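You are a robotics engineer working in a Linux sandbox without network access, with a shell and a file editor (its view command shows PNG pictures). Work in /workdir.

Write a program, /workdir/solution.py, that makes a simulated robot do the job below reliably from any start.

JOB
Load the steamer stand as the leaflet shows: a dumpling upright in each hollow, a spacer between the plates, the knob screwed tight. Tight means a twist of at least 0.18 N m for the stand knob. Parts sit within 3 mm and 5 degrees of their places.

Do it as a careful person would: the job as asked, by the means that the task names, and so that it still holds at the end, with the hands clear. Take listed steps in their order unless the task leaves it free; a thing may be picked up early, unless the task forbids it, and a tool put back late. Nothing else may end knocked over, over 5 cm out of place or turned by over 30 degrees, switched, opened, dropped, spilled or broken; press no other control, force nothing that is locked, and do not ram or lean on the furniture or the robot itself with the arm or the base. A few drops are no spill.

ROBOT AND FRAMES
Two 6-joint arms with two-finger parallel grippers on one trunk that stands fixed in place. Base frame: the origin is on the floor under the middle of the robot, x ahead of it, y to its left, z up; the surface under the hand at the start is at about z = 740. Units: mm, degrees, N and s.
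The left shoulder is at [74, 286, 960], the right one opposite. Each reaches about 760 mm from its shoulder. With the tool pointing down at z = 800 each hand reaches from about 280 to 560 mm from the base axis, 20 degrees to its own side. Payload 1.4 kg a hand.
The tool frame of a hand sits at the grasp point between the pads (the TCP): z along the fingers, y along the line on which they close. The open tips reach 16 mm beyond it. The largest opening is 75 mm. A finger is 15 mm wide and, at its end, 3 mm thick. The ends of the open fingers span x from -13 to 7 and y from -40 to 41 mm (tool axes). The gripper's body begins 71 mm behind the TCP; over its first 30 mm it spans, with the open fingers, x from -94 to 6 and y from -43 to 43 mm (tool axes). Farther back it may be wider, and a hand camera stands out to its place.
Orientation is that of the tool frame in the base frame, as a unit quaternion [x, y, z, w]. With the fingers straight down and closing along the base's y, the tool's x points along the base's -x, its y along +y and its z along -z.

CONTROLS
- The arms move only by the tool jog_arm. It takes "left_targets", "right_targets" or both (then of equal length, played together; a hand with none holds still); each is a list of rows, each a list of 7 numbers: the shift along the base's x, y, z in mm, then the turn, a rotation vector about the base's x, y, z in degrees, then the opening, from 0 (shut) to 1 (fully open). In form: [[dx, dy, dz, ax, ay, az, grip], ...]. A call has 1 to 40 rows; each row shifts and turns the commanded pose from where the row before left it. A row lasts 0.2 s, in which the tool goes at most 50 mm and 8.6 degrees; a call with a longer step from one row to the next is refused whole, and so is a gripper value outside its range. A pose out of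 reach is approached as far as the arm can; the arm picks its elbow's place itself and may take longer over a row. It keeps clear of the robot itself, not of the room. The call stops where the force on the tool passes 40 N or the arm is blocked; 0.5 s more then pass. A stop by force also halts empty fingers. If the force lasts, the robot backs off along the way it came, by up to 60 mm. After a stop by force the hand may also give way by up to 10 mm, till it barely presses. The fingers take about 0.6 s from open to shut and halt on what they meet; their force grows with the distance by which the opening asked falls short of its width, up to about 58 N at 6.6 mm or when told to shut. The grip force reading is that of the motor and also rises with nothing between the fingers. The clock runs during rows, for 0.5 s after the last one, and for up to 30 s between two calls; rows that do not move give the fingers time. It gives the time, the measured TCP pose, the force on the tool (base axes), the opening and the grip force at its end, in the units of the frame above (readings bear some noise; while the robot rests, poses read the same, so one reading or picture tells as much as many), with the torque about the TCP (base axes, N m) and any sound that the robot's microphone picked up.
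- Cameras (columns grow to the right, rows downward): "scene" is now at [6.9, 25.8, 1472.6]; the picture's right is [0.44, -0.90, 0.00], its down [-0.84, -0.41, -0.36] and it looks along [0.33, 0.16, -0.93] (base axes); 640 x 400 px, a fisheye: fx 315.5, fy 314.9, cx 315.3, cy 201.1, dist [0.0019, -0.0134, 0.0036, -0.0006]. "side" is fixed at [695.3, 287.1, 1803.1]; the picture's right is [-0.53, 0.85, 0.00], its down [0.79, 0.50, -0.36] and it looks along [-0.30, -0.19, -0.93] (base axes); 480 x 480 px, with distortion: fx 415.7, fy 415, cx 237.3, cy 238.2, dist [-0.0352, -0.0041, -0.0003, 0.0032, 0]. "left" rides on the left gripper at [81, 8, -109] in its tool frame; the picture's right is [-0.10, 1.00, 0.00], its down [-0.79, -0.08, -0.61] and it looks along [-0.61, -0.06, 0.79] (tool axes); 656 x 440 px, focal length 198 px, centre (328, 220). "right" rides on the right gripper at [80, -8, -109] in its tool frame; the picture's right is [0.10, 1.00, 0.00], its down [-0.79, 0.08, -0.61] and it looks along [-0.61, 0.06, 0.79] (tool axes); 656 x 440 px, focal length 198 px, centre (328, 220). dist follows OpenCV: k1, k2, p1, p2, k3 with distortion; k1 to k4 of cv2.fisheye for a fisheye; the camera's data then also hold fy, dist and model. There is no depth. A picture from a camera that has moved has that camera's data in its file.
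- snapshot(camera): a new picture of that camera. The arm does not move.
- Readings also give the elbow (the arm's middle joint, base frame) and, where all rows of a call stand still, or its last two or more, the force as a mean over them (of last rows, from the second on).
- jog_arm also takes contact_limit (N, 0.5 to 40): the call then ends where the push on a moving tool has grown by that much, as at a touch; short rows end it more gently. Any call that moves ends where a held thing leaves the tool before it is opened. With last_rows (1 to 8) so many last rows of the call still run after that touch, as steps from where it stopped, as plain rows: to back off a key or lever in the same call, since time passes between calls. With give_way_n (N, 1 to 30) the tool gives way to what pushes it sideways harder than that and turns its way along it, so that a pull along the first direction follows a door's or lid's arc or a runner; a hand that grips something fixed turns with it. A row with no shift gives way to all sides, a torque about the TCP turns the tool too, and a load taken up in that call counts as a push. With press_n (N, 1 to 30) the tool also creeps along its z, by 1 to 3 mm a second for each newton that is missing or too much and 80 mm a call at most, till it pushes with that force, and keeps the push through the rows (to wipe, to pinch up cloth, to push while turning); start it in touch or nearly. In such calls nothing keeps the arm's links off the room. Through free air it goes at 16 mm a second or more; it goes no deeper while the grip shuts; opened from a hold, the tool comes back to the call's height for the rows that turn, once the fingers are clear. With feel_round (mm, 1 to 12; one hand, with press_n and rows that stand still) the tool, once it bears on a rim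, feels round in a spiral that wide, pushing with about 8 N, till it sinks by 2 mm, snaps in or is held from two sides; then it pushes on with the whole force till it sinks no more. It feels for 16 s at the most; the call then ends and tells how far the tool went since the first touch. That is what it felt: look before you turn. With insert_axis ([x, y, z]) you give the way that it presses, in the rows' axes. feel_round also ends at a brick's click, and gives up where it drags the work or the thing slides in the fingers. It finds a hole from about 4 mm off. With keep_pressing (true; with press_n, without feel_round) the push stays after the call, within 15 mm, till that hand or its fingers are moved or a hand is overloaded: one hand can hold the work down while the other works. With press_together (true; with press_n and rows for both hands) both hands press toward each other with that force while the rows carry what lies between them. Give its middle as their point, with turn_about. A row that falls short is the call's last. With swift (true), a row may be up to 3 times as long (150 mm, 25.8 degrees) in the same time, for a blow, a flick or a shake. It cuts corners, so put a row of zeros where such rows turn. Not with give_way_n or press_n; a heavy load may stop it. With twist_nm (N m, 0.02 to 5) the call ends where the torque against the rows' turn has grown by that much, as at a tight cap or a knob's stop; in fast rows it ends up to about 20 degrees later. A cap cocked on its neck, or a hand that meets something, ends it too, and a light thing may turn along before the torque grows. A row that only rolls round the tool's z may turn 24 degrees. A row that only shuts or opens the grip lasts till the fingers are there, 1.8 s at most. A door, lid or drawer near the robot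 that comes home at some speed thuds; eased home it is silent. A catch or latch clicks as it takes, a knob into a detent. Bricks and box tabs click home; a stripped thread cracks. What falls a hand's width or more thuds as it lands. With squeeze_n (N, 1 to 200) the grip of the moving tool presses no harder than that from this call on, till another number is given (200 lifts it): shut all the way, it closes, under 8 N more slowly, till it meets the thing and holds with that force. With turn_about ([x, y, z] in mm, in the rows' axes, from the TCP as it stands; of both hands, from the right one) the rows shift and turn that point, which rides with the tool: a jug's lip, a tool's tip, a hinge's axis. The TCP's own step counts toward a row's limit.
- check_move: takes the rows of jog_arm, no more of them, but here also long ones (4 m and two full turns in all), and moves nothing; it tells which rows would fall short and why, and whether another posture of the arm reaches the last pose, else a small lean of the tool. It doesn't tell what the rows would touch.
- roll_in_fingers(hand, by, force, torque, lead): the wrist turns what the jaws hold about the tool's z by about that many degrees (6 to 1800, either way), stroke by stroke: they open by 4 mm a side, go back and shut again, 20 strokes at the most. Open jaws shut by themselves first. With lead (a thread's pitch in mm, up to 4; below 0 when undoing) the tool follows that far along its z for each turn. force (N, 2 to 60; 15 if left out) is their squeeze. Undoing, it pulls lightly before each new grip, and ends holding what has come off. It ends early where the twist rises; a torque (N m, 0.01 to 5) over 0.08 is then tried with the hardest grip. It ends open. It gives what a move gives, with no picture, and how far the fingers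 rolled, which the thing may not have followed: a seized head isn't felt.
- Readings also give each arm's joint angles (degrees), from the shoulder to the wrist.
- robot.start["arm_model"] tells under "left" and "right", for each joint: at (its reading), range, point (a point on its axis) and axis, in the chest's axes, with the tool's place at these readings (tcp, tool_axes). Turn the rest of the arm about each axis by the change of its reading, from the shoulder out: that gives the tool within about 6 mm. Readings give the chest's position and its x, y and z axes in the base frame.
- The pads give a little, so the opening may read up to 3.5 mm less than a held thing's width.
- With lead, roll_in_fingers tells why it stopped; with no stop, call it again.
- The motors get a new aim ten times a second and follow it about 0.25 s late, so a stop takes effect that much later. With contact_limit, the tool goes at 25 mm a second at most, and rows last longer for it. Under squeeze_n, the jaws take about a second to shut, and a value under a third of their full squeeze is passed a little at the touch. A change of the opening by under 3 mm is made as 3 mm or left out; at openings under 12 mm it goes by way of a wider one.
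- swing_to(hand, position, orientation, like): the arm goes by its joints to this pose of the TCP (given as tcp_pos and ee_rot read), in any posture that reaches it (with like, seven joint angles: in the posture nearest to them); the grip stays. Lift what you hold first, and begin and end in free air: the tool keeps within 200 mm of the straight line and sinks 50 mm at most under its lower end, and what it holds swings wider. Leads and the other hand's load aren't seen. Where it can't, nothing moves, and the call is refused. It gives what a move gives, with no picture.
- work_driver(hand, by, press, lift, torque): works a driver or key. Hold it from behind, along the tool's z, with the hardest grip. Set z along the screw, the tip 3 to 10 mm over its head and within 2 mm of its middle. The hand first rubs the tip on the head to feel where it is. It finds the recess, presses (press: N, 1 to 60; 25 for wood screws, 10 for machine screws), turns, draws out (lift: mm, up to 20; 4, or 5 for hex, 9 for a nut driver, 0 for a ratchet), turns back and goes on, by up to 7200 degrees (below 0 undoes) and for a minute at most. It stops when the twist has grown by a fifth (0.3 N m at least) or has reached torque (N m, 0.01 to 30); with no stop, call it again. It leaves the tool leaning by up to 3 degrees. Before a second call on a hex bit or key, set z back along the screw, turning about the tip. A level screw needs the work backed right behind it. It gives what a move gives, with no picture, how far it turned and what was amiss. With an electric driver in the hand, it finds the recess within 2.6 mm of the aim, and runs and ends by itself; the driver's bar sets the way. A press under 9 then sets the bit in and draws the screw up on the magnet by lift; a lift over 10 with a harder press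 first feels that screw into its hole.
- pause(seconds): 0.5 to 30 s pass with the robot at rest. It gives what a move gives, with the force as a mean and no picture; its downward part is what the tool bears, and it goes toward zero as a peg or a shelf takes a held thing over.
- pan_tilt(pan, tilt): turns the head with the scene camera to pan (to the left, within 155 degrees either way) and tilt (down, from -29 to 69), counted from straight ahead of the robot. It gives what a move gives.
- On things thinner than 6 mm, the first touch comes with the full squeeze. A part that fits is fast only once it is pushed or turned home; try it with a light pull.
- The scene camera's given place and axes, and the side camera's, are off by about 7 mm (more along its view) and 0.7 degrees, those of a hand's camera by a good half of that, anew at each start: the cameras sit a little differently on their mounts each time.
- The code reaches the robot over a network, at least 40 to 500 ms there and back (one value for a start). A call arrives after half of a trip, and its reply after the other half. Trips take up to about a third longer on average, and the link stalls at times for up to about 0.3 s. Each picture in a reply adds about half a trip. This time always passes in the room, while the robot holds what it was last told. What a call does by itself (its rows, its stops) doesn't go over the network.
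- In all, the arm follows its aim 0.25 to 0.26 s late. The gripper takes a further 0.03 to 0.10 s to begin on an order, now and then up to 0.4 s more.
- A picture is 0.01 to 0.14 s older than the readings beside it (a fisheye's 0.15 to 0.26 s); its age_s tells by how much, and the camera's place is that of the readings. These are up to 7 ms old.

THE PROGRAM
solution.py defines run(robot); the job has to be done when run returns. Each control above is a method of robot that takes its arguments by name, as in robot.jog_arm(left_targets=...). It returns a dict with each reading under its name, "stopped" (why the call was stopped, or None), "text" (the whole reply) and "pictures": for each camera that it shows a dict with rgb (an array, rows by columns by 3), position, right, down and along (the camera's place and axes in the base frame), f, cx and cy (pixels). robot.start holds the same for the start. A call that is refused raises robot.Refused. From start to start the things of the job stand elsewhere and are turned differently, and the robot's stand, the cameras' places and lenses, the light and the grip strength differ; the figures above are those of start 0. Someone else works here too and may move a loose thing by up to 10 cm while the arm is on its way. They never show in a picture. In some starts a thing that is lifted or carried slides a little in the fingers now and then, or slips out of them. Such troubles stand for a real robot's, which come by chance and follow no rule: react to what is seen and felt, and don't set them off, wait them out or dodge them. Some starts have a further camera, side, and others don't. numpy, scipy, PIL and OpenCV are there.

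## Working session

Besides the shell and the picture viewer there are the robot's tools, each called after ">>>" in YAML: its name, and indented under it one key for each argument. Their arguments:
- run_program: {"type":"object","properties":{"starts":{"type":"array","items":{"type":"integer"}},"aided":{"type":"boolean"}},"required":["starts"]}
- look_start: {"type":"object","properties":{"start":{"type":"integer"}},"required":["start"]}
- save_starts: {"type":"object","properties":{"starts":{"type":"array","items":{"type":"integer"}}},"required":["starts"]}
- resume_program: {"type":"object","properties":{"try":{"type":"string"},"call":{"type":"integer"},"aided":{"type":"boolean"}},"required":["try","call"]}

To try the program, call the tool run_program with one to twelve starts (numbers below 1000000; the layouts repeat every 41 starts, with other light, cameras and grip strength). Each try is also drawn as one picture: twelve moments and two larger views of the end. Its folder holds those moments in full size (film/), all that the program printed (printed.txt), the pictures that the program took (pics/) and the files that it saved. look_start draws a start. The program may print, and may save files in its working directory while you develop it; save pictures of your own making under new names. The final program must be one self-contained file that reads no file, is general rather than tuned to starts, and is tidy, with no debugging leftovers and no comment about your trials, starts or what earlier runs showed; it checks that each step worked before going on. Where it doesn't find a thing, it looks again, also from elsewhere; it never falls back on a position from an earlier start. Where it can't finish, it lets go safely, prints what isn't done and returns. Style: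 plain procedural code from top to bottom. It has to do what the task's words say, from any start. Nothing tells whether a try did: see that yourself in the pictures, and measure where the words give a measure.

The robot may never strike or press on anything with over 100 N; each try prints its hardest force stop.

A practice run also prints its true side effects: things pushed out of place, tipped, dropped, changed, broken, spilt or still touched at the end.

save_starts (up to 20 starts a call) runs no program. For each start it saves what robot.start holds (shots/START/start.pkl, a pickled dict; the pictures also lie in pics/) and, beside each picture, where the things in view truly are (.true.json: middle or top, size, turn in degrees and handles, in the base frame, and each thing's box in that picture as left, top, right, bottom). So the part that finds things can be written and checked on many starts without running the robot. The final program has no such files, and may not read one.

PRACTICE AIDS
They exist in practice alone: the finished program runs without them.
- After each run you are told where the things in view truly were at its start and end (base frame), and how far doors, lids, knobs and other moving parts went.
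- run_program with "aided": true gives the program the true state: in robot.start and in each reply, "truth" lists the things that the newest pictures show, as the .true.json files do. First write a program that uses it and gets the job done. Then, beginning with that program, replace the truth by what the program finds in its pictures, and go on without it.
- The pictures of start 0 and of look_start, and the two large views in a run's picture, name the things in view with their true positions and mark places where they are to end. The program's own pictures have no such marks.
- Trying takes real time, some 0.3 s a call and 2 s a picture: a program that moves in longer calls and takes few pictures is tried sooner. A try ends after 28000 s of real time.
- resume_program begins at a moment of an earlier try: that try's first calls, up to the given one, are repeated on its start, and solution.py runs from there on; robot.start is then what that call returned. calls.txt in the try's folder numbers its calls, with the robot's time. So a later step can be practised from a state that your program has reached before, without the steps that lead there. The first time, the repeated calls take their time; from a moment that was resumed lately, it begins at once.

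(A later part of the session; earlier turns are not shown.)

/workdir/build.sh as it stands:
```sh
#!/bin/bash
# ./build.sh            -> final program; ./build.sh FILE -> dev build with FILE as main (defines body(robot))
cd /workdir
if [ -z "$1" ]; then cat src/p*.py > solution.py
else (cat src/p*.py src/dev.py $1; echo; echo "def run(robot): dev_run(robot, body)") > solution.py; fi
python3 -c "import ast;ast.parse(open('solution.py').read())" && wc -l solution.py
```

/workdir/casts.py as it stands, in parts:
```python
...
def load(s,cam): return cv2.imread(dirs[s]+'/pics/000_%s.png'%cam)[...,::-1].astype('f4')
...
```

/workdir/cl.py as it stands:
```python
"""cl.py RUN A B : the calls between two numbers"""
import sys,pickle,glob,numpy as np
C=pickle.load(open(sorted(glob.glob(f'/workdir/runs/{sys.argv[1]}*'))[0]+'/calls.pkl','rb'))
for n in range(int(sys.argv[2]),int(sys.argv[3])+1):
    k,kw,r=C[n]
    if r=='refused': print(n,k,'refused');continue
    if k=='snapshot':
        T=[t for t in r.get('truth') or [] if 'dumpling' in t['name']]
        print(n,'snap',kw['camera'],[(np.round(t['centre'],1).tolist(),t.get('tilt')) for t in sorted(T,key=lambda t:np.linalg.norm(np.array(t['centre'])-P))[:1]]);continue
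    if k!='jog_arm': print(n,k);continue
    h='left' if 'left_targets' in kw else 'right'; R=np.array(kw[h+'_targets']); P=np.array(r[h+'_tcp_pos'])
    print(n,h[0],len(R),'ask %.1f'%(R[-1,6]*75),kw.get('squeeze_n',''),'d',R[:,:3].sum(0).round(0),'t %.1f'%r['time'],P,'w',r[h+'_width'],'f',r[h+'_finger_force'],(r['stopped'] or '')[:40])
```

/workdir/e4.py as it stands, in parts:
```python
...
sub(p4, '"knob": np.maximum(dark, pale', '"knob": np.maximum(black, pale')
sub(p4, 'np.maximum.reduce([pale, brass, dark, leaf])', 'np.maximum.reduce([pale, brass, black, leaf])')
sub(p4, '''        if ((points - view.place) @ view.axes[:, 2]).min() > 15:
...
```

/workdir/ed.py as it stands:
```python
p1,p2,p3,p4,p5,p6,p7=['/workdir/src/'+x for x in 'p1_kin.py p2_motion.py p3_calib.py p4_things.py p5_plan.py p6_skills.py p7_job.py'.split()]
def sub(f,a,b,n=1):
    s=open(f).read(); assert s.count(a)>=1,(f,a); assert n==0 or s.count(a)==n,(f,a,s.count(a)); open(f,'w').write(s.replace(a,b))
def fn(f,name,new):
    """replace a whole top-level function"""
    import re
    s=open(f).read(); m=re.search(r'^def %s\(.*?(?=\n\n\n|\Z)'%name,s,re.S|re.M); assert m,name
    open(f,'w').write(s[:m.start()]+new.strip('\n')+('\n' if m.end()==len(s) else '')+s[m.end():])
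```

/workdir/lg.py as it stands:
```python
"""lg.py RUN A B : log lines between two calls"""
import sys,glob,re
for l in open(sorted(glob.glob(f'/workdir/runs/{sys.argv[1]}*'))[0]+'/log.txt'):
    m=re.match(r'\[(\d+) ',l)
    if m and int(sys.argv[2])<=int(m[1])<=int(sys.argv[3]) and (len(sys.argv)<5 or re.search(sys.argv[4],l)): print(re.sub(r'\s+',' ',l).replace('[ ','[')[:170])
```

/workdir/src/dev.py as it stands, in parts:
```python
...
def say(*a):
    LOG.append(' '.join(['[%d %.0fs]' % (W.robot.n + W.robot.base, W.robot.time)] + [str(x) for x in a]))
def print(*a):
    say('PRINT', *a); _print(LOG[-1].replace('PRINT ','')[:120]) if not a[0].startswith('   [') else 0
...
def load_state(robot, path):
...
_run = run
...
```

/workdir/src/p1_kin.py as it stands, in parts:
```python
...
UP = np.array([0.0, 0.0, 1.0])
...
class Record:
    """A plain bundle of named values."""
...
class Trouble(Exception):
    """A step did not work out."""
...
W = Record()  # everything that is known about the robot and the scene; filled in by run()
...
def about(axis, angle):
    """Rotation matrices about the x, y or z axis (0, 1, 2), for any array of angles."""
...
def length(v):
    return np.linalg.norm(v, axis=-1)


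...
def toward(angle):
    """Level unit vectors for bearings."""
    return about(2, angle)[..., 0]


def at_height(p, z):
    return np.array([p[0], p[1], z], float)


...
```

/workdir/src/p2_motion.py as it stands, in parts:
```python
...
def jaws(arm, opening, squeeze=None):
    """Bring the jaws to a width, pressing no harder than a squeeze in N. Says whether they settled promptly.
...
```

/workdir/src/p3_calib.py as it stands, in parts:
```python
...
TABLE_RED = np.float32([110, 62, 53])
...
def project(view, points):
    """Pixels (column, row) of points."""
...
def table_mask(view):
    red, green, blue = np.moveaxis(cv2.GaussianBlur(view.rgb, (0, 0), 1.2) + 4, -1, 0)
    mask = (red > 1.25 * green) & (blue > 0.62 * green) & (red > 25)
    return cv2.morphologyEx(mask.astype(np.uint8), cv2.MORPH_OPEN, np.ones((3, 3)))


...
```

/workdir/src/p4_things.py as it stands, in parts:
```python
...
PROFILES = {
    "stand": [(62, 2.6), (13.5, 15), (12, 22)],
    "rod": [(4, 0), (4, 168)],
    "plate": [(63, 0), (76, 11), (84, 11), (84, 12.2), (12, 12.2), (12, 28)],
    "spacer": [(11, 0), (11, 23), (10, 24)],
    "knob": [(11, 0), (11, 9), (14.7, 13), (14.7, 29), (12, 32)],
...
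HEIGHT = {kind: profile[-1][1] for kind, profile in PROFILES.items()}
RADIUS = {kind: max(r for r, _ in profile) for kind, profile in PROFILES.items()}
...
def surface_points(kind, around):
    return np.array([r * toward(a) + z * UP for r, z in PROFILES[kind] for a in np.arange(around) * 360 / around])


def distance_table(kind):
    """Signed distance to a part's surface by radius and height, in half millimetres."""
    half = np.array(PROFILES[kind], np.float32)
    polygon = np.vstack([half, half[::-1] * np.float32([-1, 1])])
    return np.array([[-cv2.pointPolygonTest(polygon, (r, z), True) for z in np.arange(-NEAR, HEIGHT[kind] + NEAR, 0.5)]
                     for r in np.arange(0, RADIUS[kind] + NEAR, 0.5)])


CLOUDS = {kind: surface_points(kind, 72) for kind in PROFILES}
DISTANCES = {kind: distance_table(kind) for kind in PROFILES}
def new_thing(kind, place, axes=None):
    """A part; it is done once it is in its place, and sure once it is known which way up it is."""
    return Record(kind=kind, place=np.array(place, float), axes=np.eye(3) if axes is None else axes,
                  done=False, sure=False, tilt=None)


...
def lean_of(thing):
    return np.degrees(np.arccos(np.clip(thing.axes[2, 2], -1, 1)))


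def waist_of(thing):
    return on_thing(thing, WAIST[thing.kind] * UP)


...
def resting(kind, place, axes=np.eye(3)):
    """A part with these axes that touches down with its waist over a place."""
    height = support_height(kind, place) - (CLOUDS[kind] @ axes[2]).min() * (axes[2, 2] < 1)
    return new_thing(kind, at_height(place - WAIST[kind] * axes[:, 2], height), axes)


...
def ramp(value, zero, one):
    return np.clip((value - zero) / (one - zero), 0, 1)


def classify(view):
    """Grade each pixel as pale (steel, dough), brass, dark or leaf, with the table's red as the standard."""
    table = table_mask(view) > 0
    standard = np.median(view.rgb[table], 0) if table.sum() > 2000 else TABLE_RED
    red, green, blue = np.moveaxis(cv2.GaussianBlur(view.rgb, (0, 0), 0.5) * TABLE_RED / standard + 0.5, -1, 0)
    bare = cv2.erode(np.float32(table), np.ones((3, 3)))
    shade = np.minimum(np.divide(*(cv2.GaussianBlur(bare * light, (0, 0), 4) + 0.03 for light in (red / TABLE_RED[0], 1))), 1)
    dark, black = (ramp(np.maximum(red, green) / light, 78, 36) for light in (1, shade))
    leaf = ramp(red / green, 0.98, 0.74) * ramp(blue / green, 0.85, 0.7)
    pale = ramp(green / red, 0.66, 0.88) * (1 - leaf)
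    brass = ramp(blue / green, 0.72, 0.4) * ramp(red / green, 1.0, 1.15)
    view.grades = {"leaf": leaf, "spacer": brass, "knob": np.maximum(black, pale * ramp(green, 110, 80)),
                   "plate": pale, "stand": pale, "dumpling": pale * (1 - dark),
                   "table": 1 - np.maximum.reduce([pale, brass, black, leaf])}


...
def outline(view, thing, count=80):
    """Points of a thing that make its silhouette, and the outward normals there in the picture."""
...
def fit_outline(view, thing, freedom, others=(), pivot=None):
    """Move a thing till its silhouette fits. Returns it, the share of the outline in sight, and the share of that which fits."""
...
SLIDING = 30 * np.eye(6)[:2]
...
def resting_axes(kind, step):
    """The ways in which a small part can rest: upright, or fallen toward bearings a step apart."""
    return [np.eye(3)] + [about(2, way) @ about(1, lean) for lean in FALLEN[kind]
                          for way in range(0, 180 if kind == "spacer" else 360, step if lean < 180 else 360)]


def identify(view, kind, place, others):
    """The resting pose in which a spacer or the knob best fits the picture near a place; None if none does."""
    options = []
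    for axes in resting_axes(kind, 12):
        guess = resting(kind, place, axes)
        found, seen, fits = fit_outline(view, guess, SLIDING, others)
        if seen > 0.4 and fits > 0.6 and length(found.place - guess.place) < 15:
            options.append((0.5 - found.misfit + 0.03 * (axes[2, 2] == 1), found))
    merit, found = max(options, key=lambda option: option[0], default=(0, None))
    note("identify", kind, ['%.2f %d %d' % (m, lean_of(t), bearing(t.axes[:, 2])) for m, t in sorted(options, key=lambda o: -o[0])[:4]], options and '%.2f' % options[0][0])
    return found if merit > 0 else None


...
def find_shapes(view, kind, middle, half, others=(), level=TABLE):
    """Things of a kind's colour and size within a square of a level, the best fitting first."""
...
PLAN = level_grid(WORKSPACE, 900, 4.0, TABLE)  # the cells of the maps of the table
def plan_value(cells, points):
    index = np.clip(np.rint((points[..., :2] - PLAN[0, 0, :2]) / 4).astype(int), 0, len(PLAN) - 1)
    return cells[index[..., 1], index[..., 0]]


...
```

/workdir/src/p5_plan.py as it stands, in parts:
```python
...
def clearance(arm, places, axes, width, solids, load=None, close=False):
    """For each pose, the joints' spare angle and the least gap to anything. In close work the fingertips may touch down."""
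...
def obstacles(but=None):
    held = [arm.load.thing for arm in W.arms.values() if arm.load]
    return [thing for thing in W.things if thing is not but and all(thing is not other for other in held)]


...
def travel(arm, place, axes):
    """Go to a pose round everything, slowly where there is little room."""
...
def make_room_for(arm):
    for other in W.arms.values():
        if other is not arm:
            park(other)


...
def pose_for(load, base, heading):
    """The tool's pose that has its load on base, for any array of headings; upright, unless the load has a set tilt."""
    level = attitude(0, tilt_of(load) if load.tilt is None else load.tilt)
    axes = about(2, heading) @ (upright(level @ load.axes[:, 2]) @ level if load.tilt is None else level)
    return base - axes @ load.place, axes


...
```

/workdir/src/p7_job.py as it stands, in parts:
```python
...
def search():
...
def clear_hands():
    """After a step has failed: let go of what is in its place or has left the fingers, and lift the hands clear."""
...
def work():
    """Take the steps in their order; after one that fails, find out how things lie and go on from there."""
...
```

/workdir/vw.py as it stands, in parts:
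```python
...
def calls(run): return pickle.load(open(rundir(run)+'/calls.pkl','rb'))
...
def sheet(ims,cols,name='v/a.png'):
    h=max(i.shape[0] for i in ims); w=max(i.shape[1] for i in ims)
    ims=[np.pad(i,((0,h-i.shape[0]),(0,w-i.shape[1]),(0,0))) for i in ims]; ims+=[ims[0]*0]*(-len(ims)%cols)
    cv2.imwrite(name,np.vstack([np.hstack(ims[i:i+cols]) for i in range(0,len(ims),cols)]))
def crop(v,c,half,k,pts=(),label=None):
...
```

View /workdir/v/a.png

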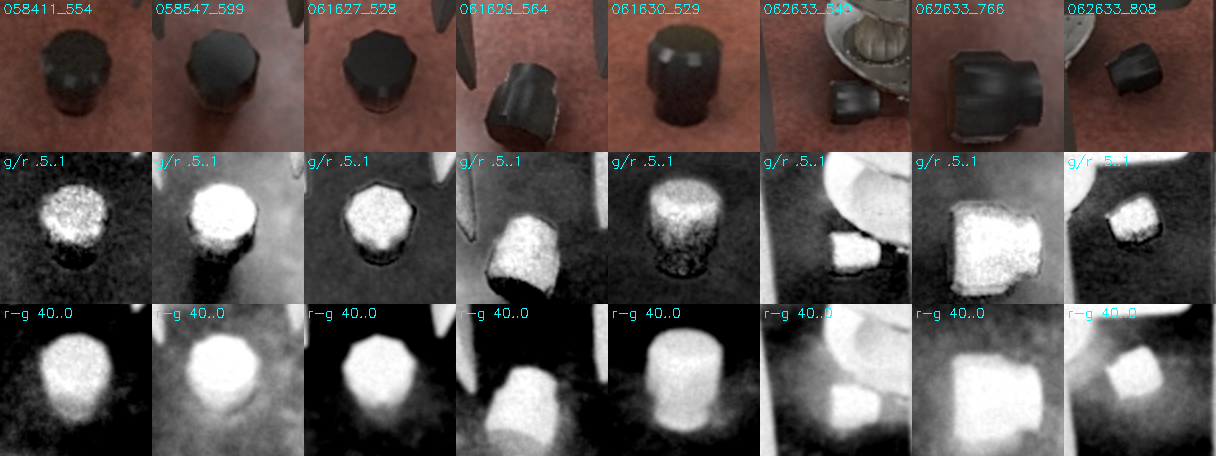

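```bash
cd /workdir; cat > w6.py <<'EOF'
exec(open('vw.py').read())
def note(*a):
    global LAST; LAST=a
W.things=[]; W.room_on_leaf=np.zeros(PLAN.shape[:2])-1
K=pickle.load(open('knobs.pkl','rb'))
def grade(v,var):
    table = table_mask(v) > 0
    standard = np.median(v.rgb[table], 0) if table.sum() > 2000 else TABLE_RED
    red, green, blue = np.moveaxis(cv2.GaussianBlur(v.rgb, (0, 0), 0.5) * TABLE_RED / standard + 0.5, -1, 0)
    leaf = ramp(red / green, 0.98, 0.74) * ramp(blue / green, 0.85, 0.7)
    pale = ramp(green / red, 0.66, 0.88) * (1 - leaf)
    shade=1; hi,lo=78,36; a,b=110,80
    if var[0]:
        r,floor,hi,lo,a,b=var
        shade=np.clip(cv2.dilate(cv2.GaussianBlur(red,(0,0),1.0),cv2.getStructuringElement(cv2.MORPH_ELLIPSE,(2*r+1,)*2))/TABLE_RED[0],floor,1)
    black=ramp(np.maximum(red,green)/shade,hi,lo)
    if var[0] and a!=110: pale=ramp(green/red,a/100,b/100)*(1-leaf)
    v.grades={'knob':np.maximum(black,pale*ramp(green,110,80))}
VARS=eval(sys.argv[1])
for var in VARS:
    out=[]
    for d in K:
        v=Record(**d); v.rgb=v.rgb.astype('f4'); grade(v,var)
        g=v.pos+(21*UP if v.lean in (0,None) else 0)
        if v.lean==0 and sys.argv[2]=='q':
            t,seen,fits=fit_outline(v,new_thing('knob',v.pos),SLIDING); out.append((0,0.5-t.misfit,length(t.place-v.pos),fits>.6))
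        elif v.lean!=0:
            t=identify(v,'knob',g,[]); out.append((1,float(LAST[2][0].split()[0]) if LAST[2] else -.2,0,t is not None,v.name,LAST[2][0] if LAST[2] else '-'))
    U=np.array([o[1:4] for o in out if o[0]==0],float); L=[o for o in out if o[0]]
    print(var,'upright merit %.3f p10 %.2f shift %.2f ok %d/%d'%(U[:,0].mean(),np.percentile(U[:,0],10),U[:,1].mean(),U[:,2].sum(),len(U)),'| others merit %.3f ok %d/%d'%(np.mean([o[1] for o in L]),sum(o[3] for o in L),len(L)))
    if len(VARS)==1: print([(o[4],o[5]) for o in L])
EOF
(python3 w6.py "[(0,),(4,.45,78,36,110,80),(7,.45,78,36,110,80),(7,.35,85,45,110,80)]" q 2>&1 | tail -4) & (python3 w6.py "[(10,.45,78,36,110,80),(5,.3,90,50,110,80),(7,.35,85,45,72,92),(7,.35,75,45,72,92)]" q 2>&1 | tail -4); wait
```

```text
(0,) upright merit 0.196 p10 0.09 shift 0.02 ok 123/123 | others merit -0.171 ok 1/30
(4, 0.45, 78, 36, 110, 80) upright merit 0.188 p10 0.05 shift 0.51 ok 123/123 | others merit -0.045 ok 10/30
(7, 0.45, 78, 36, 110, 80) upright merit 0.209 p10 0.09 shift 0.40 ok 123/123 | others merit -0.035 ok 10/30
(7, 0.35, 85, 45, 110, 80) upright merit 0.195 p10 0.09 shift 0.36 ok 123/123 | others merit -0.029 ok 14/30
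(10, 0.45, 78, 36, 110, 80) upright merit 0.216 p10 0.11 shift 0.31 ok 123/123 | others merit -0.030 ok 14/30
(5, 0.3, 90, 50, 110, 80) upright merit 0.172 p10 0.07 shift 0.41 ok 123/123 | others merit -0.025 ok 15/30
(7, 0.35, 85, 45, 72, 92) upright merit 0.195 p10 0.08 shift 0.37 ok 123/123 | others merit -0.023 ok 15/30
(7, 0.35, 75, 45, 72, 92) upright merit 0.203 p10 0.08 shift 0.39 ok 123/123 | others merit -0.030 ok 13/30
```

```bash
cd /workdir; cat > w7.py <<'EOF'
exec(open('w6.py').read().split('VARS=')[0])
ims=[]
for d in K:
    v=Record(**d)
    if v.lean==0 or v.name[-3:] in ('799','825','829','833','837','842','553','580','637','576'): continue
    v.rgb=v.rgb.astype('f4'); grade(v,(10,.4,80,40,110,80))
    best=None
    for lean in (84,90):
      for w in range(0,360,12):
        t,seen,fits=fit_outline(v,resting('knob',at_height(v.pos,755),about(2,w)@about(1,lean)),SLIDING)
        if best is None or t.misfit<best[0].misfit: best=t,lean,w,fits
    t=best[0]; s=v.focal[0]/length(t.place-v.place); k=max(int(round(140/(52*s))),1); 
    im=crop(v,project(v,waist_of(t)),int(75/k),k,[project(v,outline(v,t,40)[0])],label='%s %d %d %.2f'%(v.name[-7:],best[1],best[2],.5-t.misfit)); ims.append(im)
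sheet(ims,7)
EOF
python3 w7.py 2>&1 | tail -3
```

```text
(no output)
```

View /workdir/v/a.png

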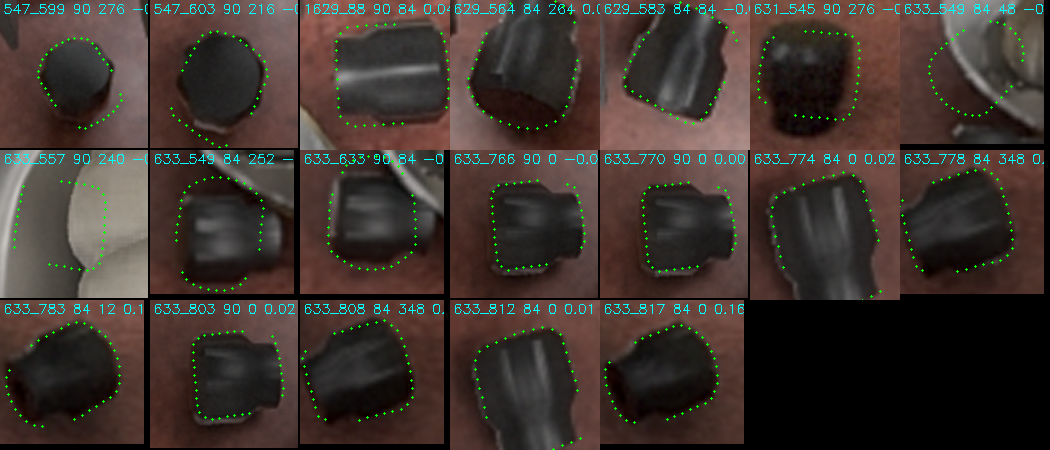

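```bash
cd /workdir; cat > w8.py <<'EOF'
exec(open('w6.py').read().split('VARS=')[0])
L={'629_88':84,'629_564':264,'629_583':84,'633_766':0,'633_774':0,'633_778':0,'633_783':0,'633_803':0,'633_808':0,'633_812':0,'633_817':0}
VS=[]
for n,d in enumerate(K):
    v=Record(**d); key=[k for k in L if v.name.endswith(k)]
    if not key and not (v.lean==0 and n%5==0): continue
    v.way=L[key[0]] if key else None
    v.rgb=v.rgb.astype('f4'); grade(v,(10,.4,80,40,110,80)); v.mask=in_sight(v,[]); VS.append(v)
in_sight=lambda v,o: v.mask
def score(p):
    rn,z1,R,z2,z3,rt,H,lean=p
    PROFILES['knob']=[(rn,0),(rn,z1),(R,z2),(R,z3),(rt,H)]; HEIGHT['knob']=H; RADIUS['knob']=R
    CLOUDS['knob']=surface_points('knob',72); DISTANCES['knob']=distance_table('knob')
    U=[];Y=[]
    for v in VS:
        if v.way is None: U.append(.5-fit_outline(v,new_thing('knob',v.pos),SLIDING)[0].misfit)
        else:
            if not hasattr(v,'at'): v.at=at_height(v.pos,755); v.at=waist_of(fit_outline(v,resting('knob',v.at,about(2,v.way)@about(1,84)),SLIDING)[0])
            Y.append(max(.5-fit_outline(v,resting('knob',v.at,about(2,v.way+d)@about(1,lean)),SLIDING)[0].misfit for d in (-6,0,6)))
    return np.mean(U),np.mean(Y)
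p=np.array([11,9,14.7,13,29,12,32,84.]); best=score(p); print(p,best)
for rnd in range(2):
  for i,st in [(2,.5),(5,.8),(0,.6),(6,.7),(4,1),(7,3),(3,1.5),(1,1.5)]:
    for s in (1,-1):
        moved_=False
        while True:
            q=p.copy(); q[i]+=s*st; sc=score(q)
            if sum(sc)>sum(best)+.003: p,best,moved_=q,sc,True
            else: break
        if moved_: break
  print(p,np.round(best,3),flush=True)
EOF
time timeout 170 python3 w8.py 2>&1 | tail -4
```

```text
[11.   9.  14.7 13.  29.  12.  32.  84. ] (np.float64(0.1945944263545071), np.float64(0.08315702105068096))
[11.  12.  14.7 17.5 29.  12.8 32.  81. ] [0.23 0.09]
[11.  12.  14.7 19.  29.  12.8 32.  81. ] [0.23 0.09]
real	0m10.338s
user	0m10.220s
sys	0m0.256s
```

```bash
cd /workdir; cat > e5.py <<'EOF'
from ed import *
import re
s=open(p4).read(); a=s.index("    bare = cv2.erode(np.float32(table)"); b=s.index("    leaf = ramp(red / green, 0.98")
s=s[:a]+'''    brightest_nearby = cv2.dilate(cv2.GaussianBlur(red, (0, 0), 1.0), cv2.getStructuringElement(cv2.MORPH_ELLIPSE, (21, 21)))
    shade = np.clip(brightest_nearby / TABLE_RED[0], 0.4, 1)
    dark, black = ramp(np.maximum(red, green), 78, 36), ramp(np.maximum(red, green) / shade, 80, 40)
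'''+s[b:]
open(p4,'w').write(s)
sub(p4, 'np.maximum.reduce([pale, brass, black, leaf])', 'np.maximum.reduce([pale, brass, dark, leaf])')
sub(p4, '"""Grade each pixel as pale (steel, dough), brass, dark or leaf, with the table\'s red as the standard."""', '"""Grade each pixel as pale (steel, dough), brass, black or leaf, with the table\'s red as the standard."""')
sub(p4, '''    options = []
    for axes in resting_axes(kind, 12):''', '''    options, leeway = [], 0.08 * (kind == "knob")  # the knob has facets, so its outline never fits as well
    for axes in resting_axes(kind, 12):''')
sub(p4, '''        if seen > 0.4 and fits > 0.6 and length(found.place - guess.place) < 15:
            options.append((0.5 - found.misfit +''', '''        if seen > 0.4 and fits > 0.6 - leeway and length(found.place - guess.place) < 15:
            options.append((0.5 + leeway - found.misfit +''')
EOF
PYTHONPATH=. python3 e5.py 2>&1 | tail -5
cat > w9.py <<'EOF'
exec(open('w6.py').read().split('VARS=')[0])
bad=0;n=0;miss=0
for i,d in enumerate(K):
    v=Record(**d); v.rgb=v.rgb.astype('f4'); classify(v)
    if v.lean==0 and i%2: continue
    t=identify(v,'knob',at_height(v.pos,755),[new_thing('plate',[363.4,162.3,762])] if v.name[-3:] in ('549','553','557') else [])
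    if v.lean==0:
        n+=1; bad+= t is None or lean_of(t)>5; miss+=not any(length(f.place-v.pos)<8 for f in find_shapes(v,'knob',v.pos,80))
    else: print(v.name[-7:],LAST[2][0] if LAST[2] else '-',len(find_shapes(v,'knob',v.pos,30)),end='; ')
print(n,bad,miss)
EOF
python3 w9.py 2>&1 | tail -3
```

```text
547_599 0.01 0 0 1; 547_603 0.12 0 0 1; 1629_88 0.07 84 84 1; 629_564 -0.04 84 96 1; 629_583 0.01 84 -84 0; 631_545 - 1; 633_549 - 0; 633_553 0.00 84 24 0; 633_557 0.09 84 -131 0; 633_549 - 0; 633_553 - 0; 633_576 - 1; 633_580 - 0; 633_633 0.06 84 84 1; 633_637 0.01 84 -12 1; 633_766 0.05 84 0 0; 633_770 0.08 84 0 0; 633_774 0.10 84 0 0; 633_778 0.21 84 -12 1; 633_783 0.22 84 12 1; 633_799 0.05 84 0 0; 633_803 0.09 84 0 0; 633_808 0.19 84 -12 0; 633_812 0.09 84 0 1; 633_817 0.24 84 0 1; 633_825 0.12 84 0 0; 633_829 0.12 84 0 0; 633_833 0.14 84 0 1; 633_837 0.20 84 -12 0; 633_842 0.23 84 12 1; 62 1 0
```

```bash
cd /workdir; cat > ex11.py <<'EOF'
def body(robot):
    global checkpoint
    load_state(robot,'/workdir/runs/061_start633/state_18_539.pkl')
    def checkpoint():
        if W.robot.n>230: raise RuntimeError('enough')
    try:
        clear_hands(); search()
    except Trouble as e: say('T',e)
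    work(); print('DONE')
    for wind_down in (clear_hands, empty_hands, lambda: make_room_for(None)): wind_down()
EOF
./build.sh ex11.py; cp -r src bak/s063
```

```text
2753 solution.py
```

>>> resume_program:
  try: "061_start633"
  call: 539
  aided: true

```text
start 633: the program ran to its end; ended at 1452 s after 194 calls; force stops 0; side effects: none; picture: runs/063_start633/film.png
truly, at the start (base frame, mm): steamer stand middle [497.0, 171.0, 824.0], turned 48.0 degrees; steamer plate middle [399.0, 363.0, 754.0], turned -89.0 degrees; rice dumpling middle [352.0, 11.0, 764.0], turned -90.0 degrees; rice dumpling middle [351.0, -57.0, 764.0], turned -53.0 degrees; rice dumpling middle [351.0, -125.0, 764.0], turned -16.0 degrees; rice dumpling middle [351.0, -193.0, 764.0], turned 21.0 degrees; brass spacer middle [616.0, 102.0, 752.0], turned -100.0 degrees; steamer plate middle [418.0, 591.0, 754.0], turned -83.0 degrees; rice dumpling middle [420.0, 11.0, 764.0], turned -53.0 degrees; rice dumpling middle [419.0, -57.0, 764.0], turned -16.0 degrees; rice dumpling middle [419.0, -125.0, 764.0], turned 21.0 degrees; rice dumpling middle [419.0, -193.0, 764.0], turned 58.0 degrees; brass spacer middle [646.0, 48.0, 752.0], turned -121.0 degrees; steamer plate middle [568.0, 465.0, 754.0], turned -50.0 degrees; rice dumpling middle [488.0, 11.0, 764.0], turned -16.0 degrees; rice dumpling middle [487.0, -57.0, 764.0], turned 21.0 degrees
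truly, at the end (base frame, mm): steamer plate middle [369.0, 160.0, 776.0], turned 63.0 degrees; rice dumpling middle [321.0, 145.0, 889.0], turned 47.0 degrees; steamer plate middle [369.0, 159.0, 880.0], turned -118.0 degrees; rice dumpling middle [355.0, 207.0, 889.0], turned 104.0 degrees; steamer plate middle [370.0, 160.0, 828.0], turned -117.0 degrees; rice dumpling middle [419.0, 173.0, 889.0], turned 63.0 degrees; rice dumpling middle [383.0, 112.0, 889.0], turned 121.0 degrees; stand knob middle [369.0, 159.0, 910.0], turned -6.0 degrees
[731 1445s] DONE
real 440 cpu 23
```

```bash
cd /workdir; python3 lg.py 063_start633 0 1200 'found|spot knob|DRAG|dragged|PRINT|TURN|UPRIGHT|SHIFT|FETCH|KNOB' | cut -c1-150 | head -40
```

```text
[543 1027s] found knob [508.65 158.42 740. ] 0.0 T [3.3 -1.4 0. ] tilt 0 
[549 1048s] spot knob True (array([508.63, 159.91, 740. ]), array([-0.02, 1.49, 0. ]), 0) 1.00 0.93 0.00 doubt 0.15 T [3.4 -2.9 0. ] tilt 0 
[549 1048s] FETCH knob [508.63 159.91 740. ] left tilt -0 pick 70 cost 10.0 
[553 1053s] spot knob True (array([508.49, 159.99, 740. ]), array([-0.14, 0.08, 0. ]), 0) 1.00 0.97 0.00 doubt 0.16 T [3.5 -3. 0. ] tilt 0 
[731 1445s] KNOB [0. 0. -0.77] 0.33 2196.718393650632 T [2.5 -3.6 0.8] tilt 0 
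[731 1445s] PRINT DONE 
```

```bash
cd /workdir; python3 cl.py 061_start633 537 543 2>&1 | cut -c1-200 | grep -v "^Trace\|File\|print\|\^" | tail -7; python3 cl.py 063_start633 1 3 | cut -c1-200;  python3 cl.py 062_start633 1 3 | cut -c1-200; python3 - <<'EOF'
import pickle
for r in ('062_start633','063_start633'):
    s=pickle.load(open(f'/workdir/runs/{r}/calls.pkl','rb'))[0][2]; print(r,s['time'],s['right_tcp_pos'],s['right_width'],s.get('stopped'))
EOF
python3 cl.py 061_start633 539 542 | cut -c1-200
```

```text
537 r 20 ask 0.0  d [-91. 280. -31.] t 1020.6 [506.9 170.6 840.4] w 29.7 f 34.7 
538 snap right [([412.0, 177.0, 837.0], 0)]
539 r 6 ask 0.0  d [ -4.  -2. -47.] t 1023.7 [504.2 170.8 797.1] w 0.0 f 12.7 stopped in row 5 (right hand): the held 
540 r 1 ask 0.0  d [2. 1. 5.] t 1024.6 [505.2 170.  798.8] w 0.0 f 12.7 
541 r 1 ask 36.0  d [0. 0. 0.] t 1025.9 [505.2 170.4 799.1] w 36.1 f 0.0 
542 r 3 ask 36.0  d [-0. -0. -1.] t 1027.3 [505.3 170.3 799. ] w 36.1 f 0.1 
543 snap right [([412.0, 176.0, 785.0], 0)]
1 r 1 ask 0.0  d [2. 1. 5.] t 1024.3 [504.2 170.3 797.4] w 29.7 f 34.6 
2 r 1 ask 36.0  d [0. 0. 0.] t 1025.8 [506.  172.1 799.2] w 35.6 f 0.0 
3 r 3 ask 36.0  d [-0. -0. -0.] t 1027.1 [505.6 172.  798.9] w 35.6 f 0.1 
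1 r 1 ask 0.0  d [2. 1. 5.] t 1024.6 [505.6 170.4 798.9] w 0.0 f 12.6 
2 r 1 ask 36.0  d [0. 0. 0.] t 1026.0 [505.6 170.4 799.3] w 36.1 f 0.0 
3 r 3 ask 36.0  d [-0. -0. -1.] t 1027.4 [506.  170.2 799.4] w 36.1 f 0.0 
062_start633 1023.7 [504.1, 170.9, 797.1] 0.0 stopped in row 5 (right hand): the held thing left the tool; the commanded pose is now the measured one
063_start633 1023.4 [504.0, 170.4, 797.0] 29.7 None
539 r 6 ask 0.0  d [ -4.  -2. -47.] t 1023.7 [504.2 170.8 797.1] w 0.0 f 12.7 stopped in row 5 (right hand): the held 
540 r 1 ask 0.0  d [2. 1. 5.] t 1024.6 [505.2 170.  798.8] w 0.0 f 12.7 
541 r 1 ask 36.0  d [0. 0. 0.] t 1025.9 [505.2 170.4 799.1] w 36.1 f 0.0 
542 r 3 ask 36.0  d [-0. -0. -1.] t 1027.3 [505.3 170.3 799. ] w 36.1 f 0.1 
```

```bash
cd /workdir; cat > ex20.py <<'EOF'
# three bare plates, then the knob is dropped beside the stack again and again
_onto=onto_rod; DROPS=[0]; RNG=np.random.default_rng()
def empty_hollows(): return []
def checkpoint():
    if W.robot.n>640: raise RuntimeError('enough')
_ck=checkpoint
def onto_rod(arm,heading):
    if arm.load.kind!='knob': return _onto(arm,heading)
    print('HOLDS the knob after %d drops'%DROPS[0])
    if DROPS[0]>=4 or W.robot.n>520: raise RuntimeError('enough')
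    for n in range(400):
        base=W.stand.place+RNG.uniform(104,125)*toward(RNG.uniform(0,360))+RNG.uniform(25,130)*UP
        if plan_value(W.room_on_table,base)<30 or base[0]<300: continue
        tilt=Record(**{**vars(arm.load),'tilt':RNG.choice([0,20,35,50])})
        p,a=pose_for(tilt,base,RNG.uniform(-180,180))
        s,g=clearance(arm,p[None],a[None],45,obstacles(),arm.load)
        if s[0]>5 and g[0]>6:
            try: travel(arm,p,a)
            except NoWay: continue
            break
    DROPS[0]+=1; say('DROP',base-W.stand.place,tilt.tilt)
    jaws(arm,45); jaws(arm,0,40)
    raise Trouble('dropped on purpose')
def body(robot):
    global print
    pr=print
    def print(*a): (say('PRINT',*a) if a[0].startswith('Trying') or a[0].startswith('HOLDS') else pr(*a))
    try: _run(robot)
    except RuntimeError: pass
EOF
./build.sh ex20.py
```

```text
2772 solution.py
```

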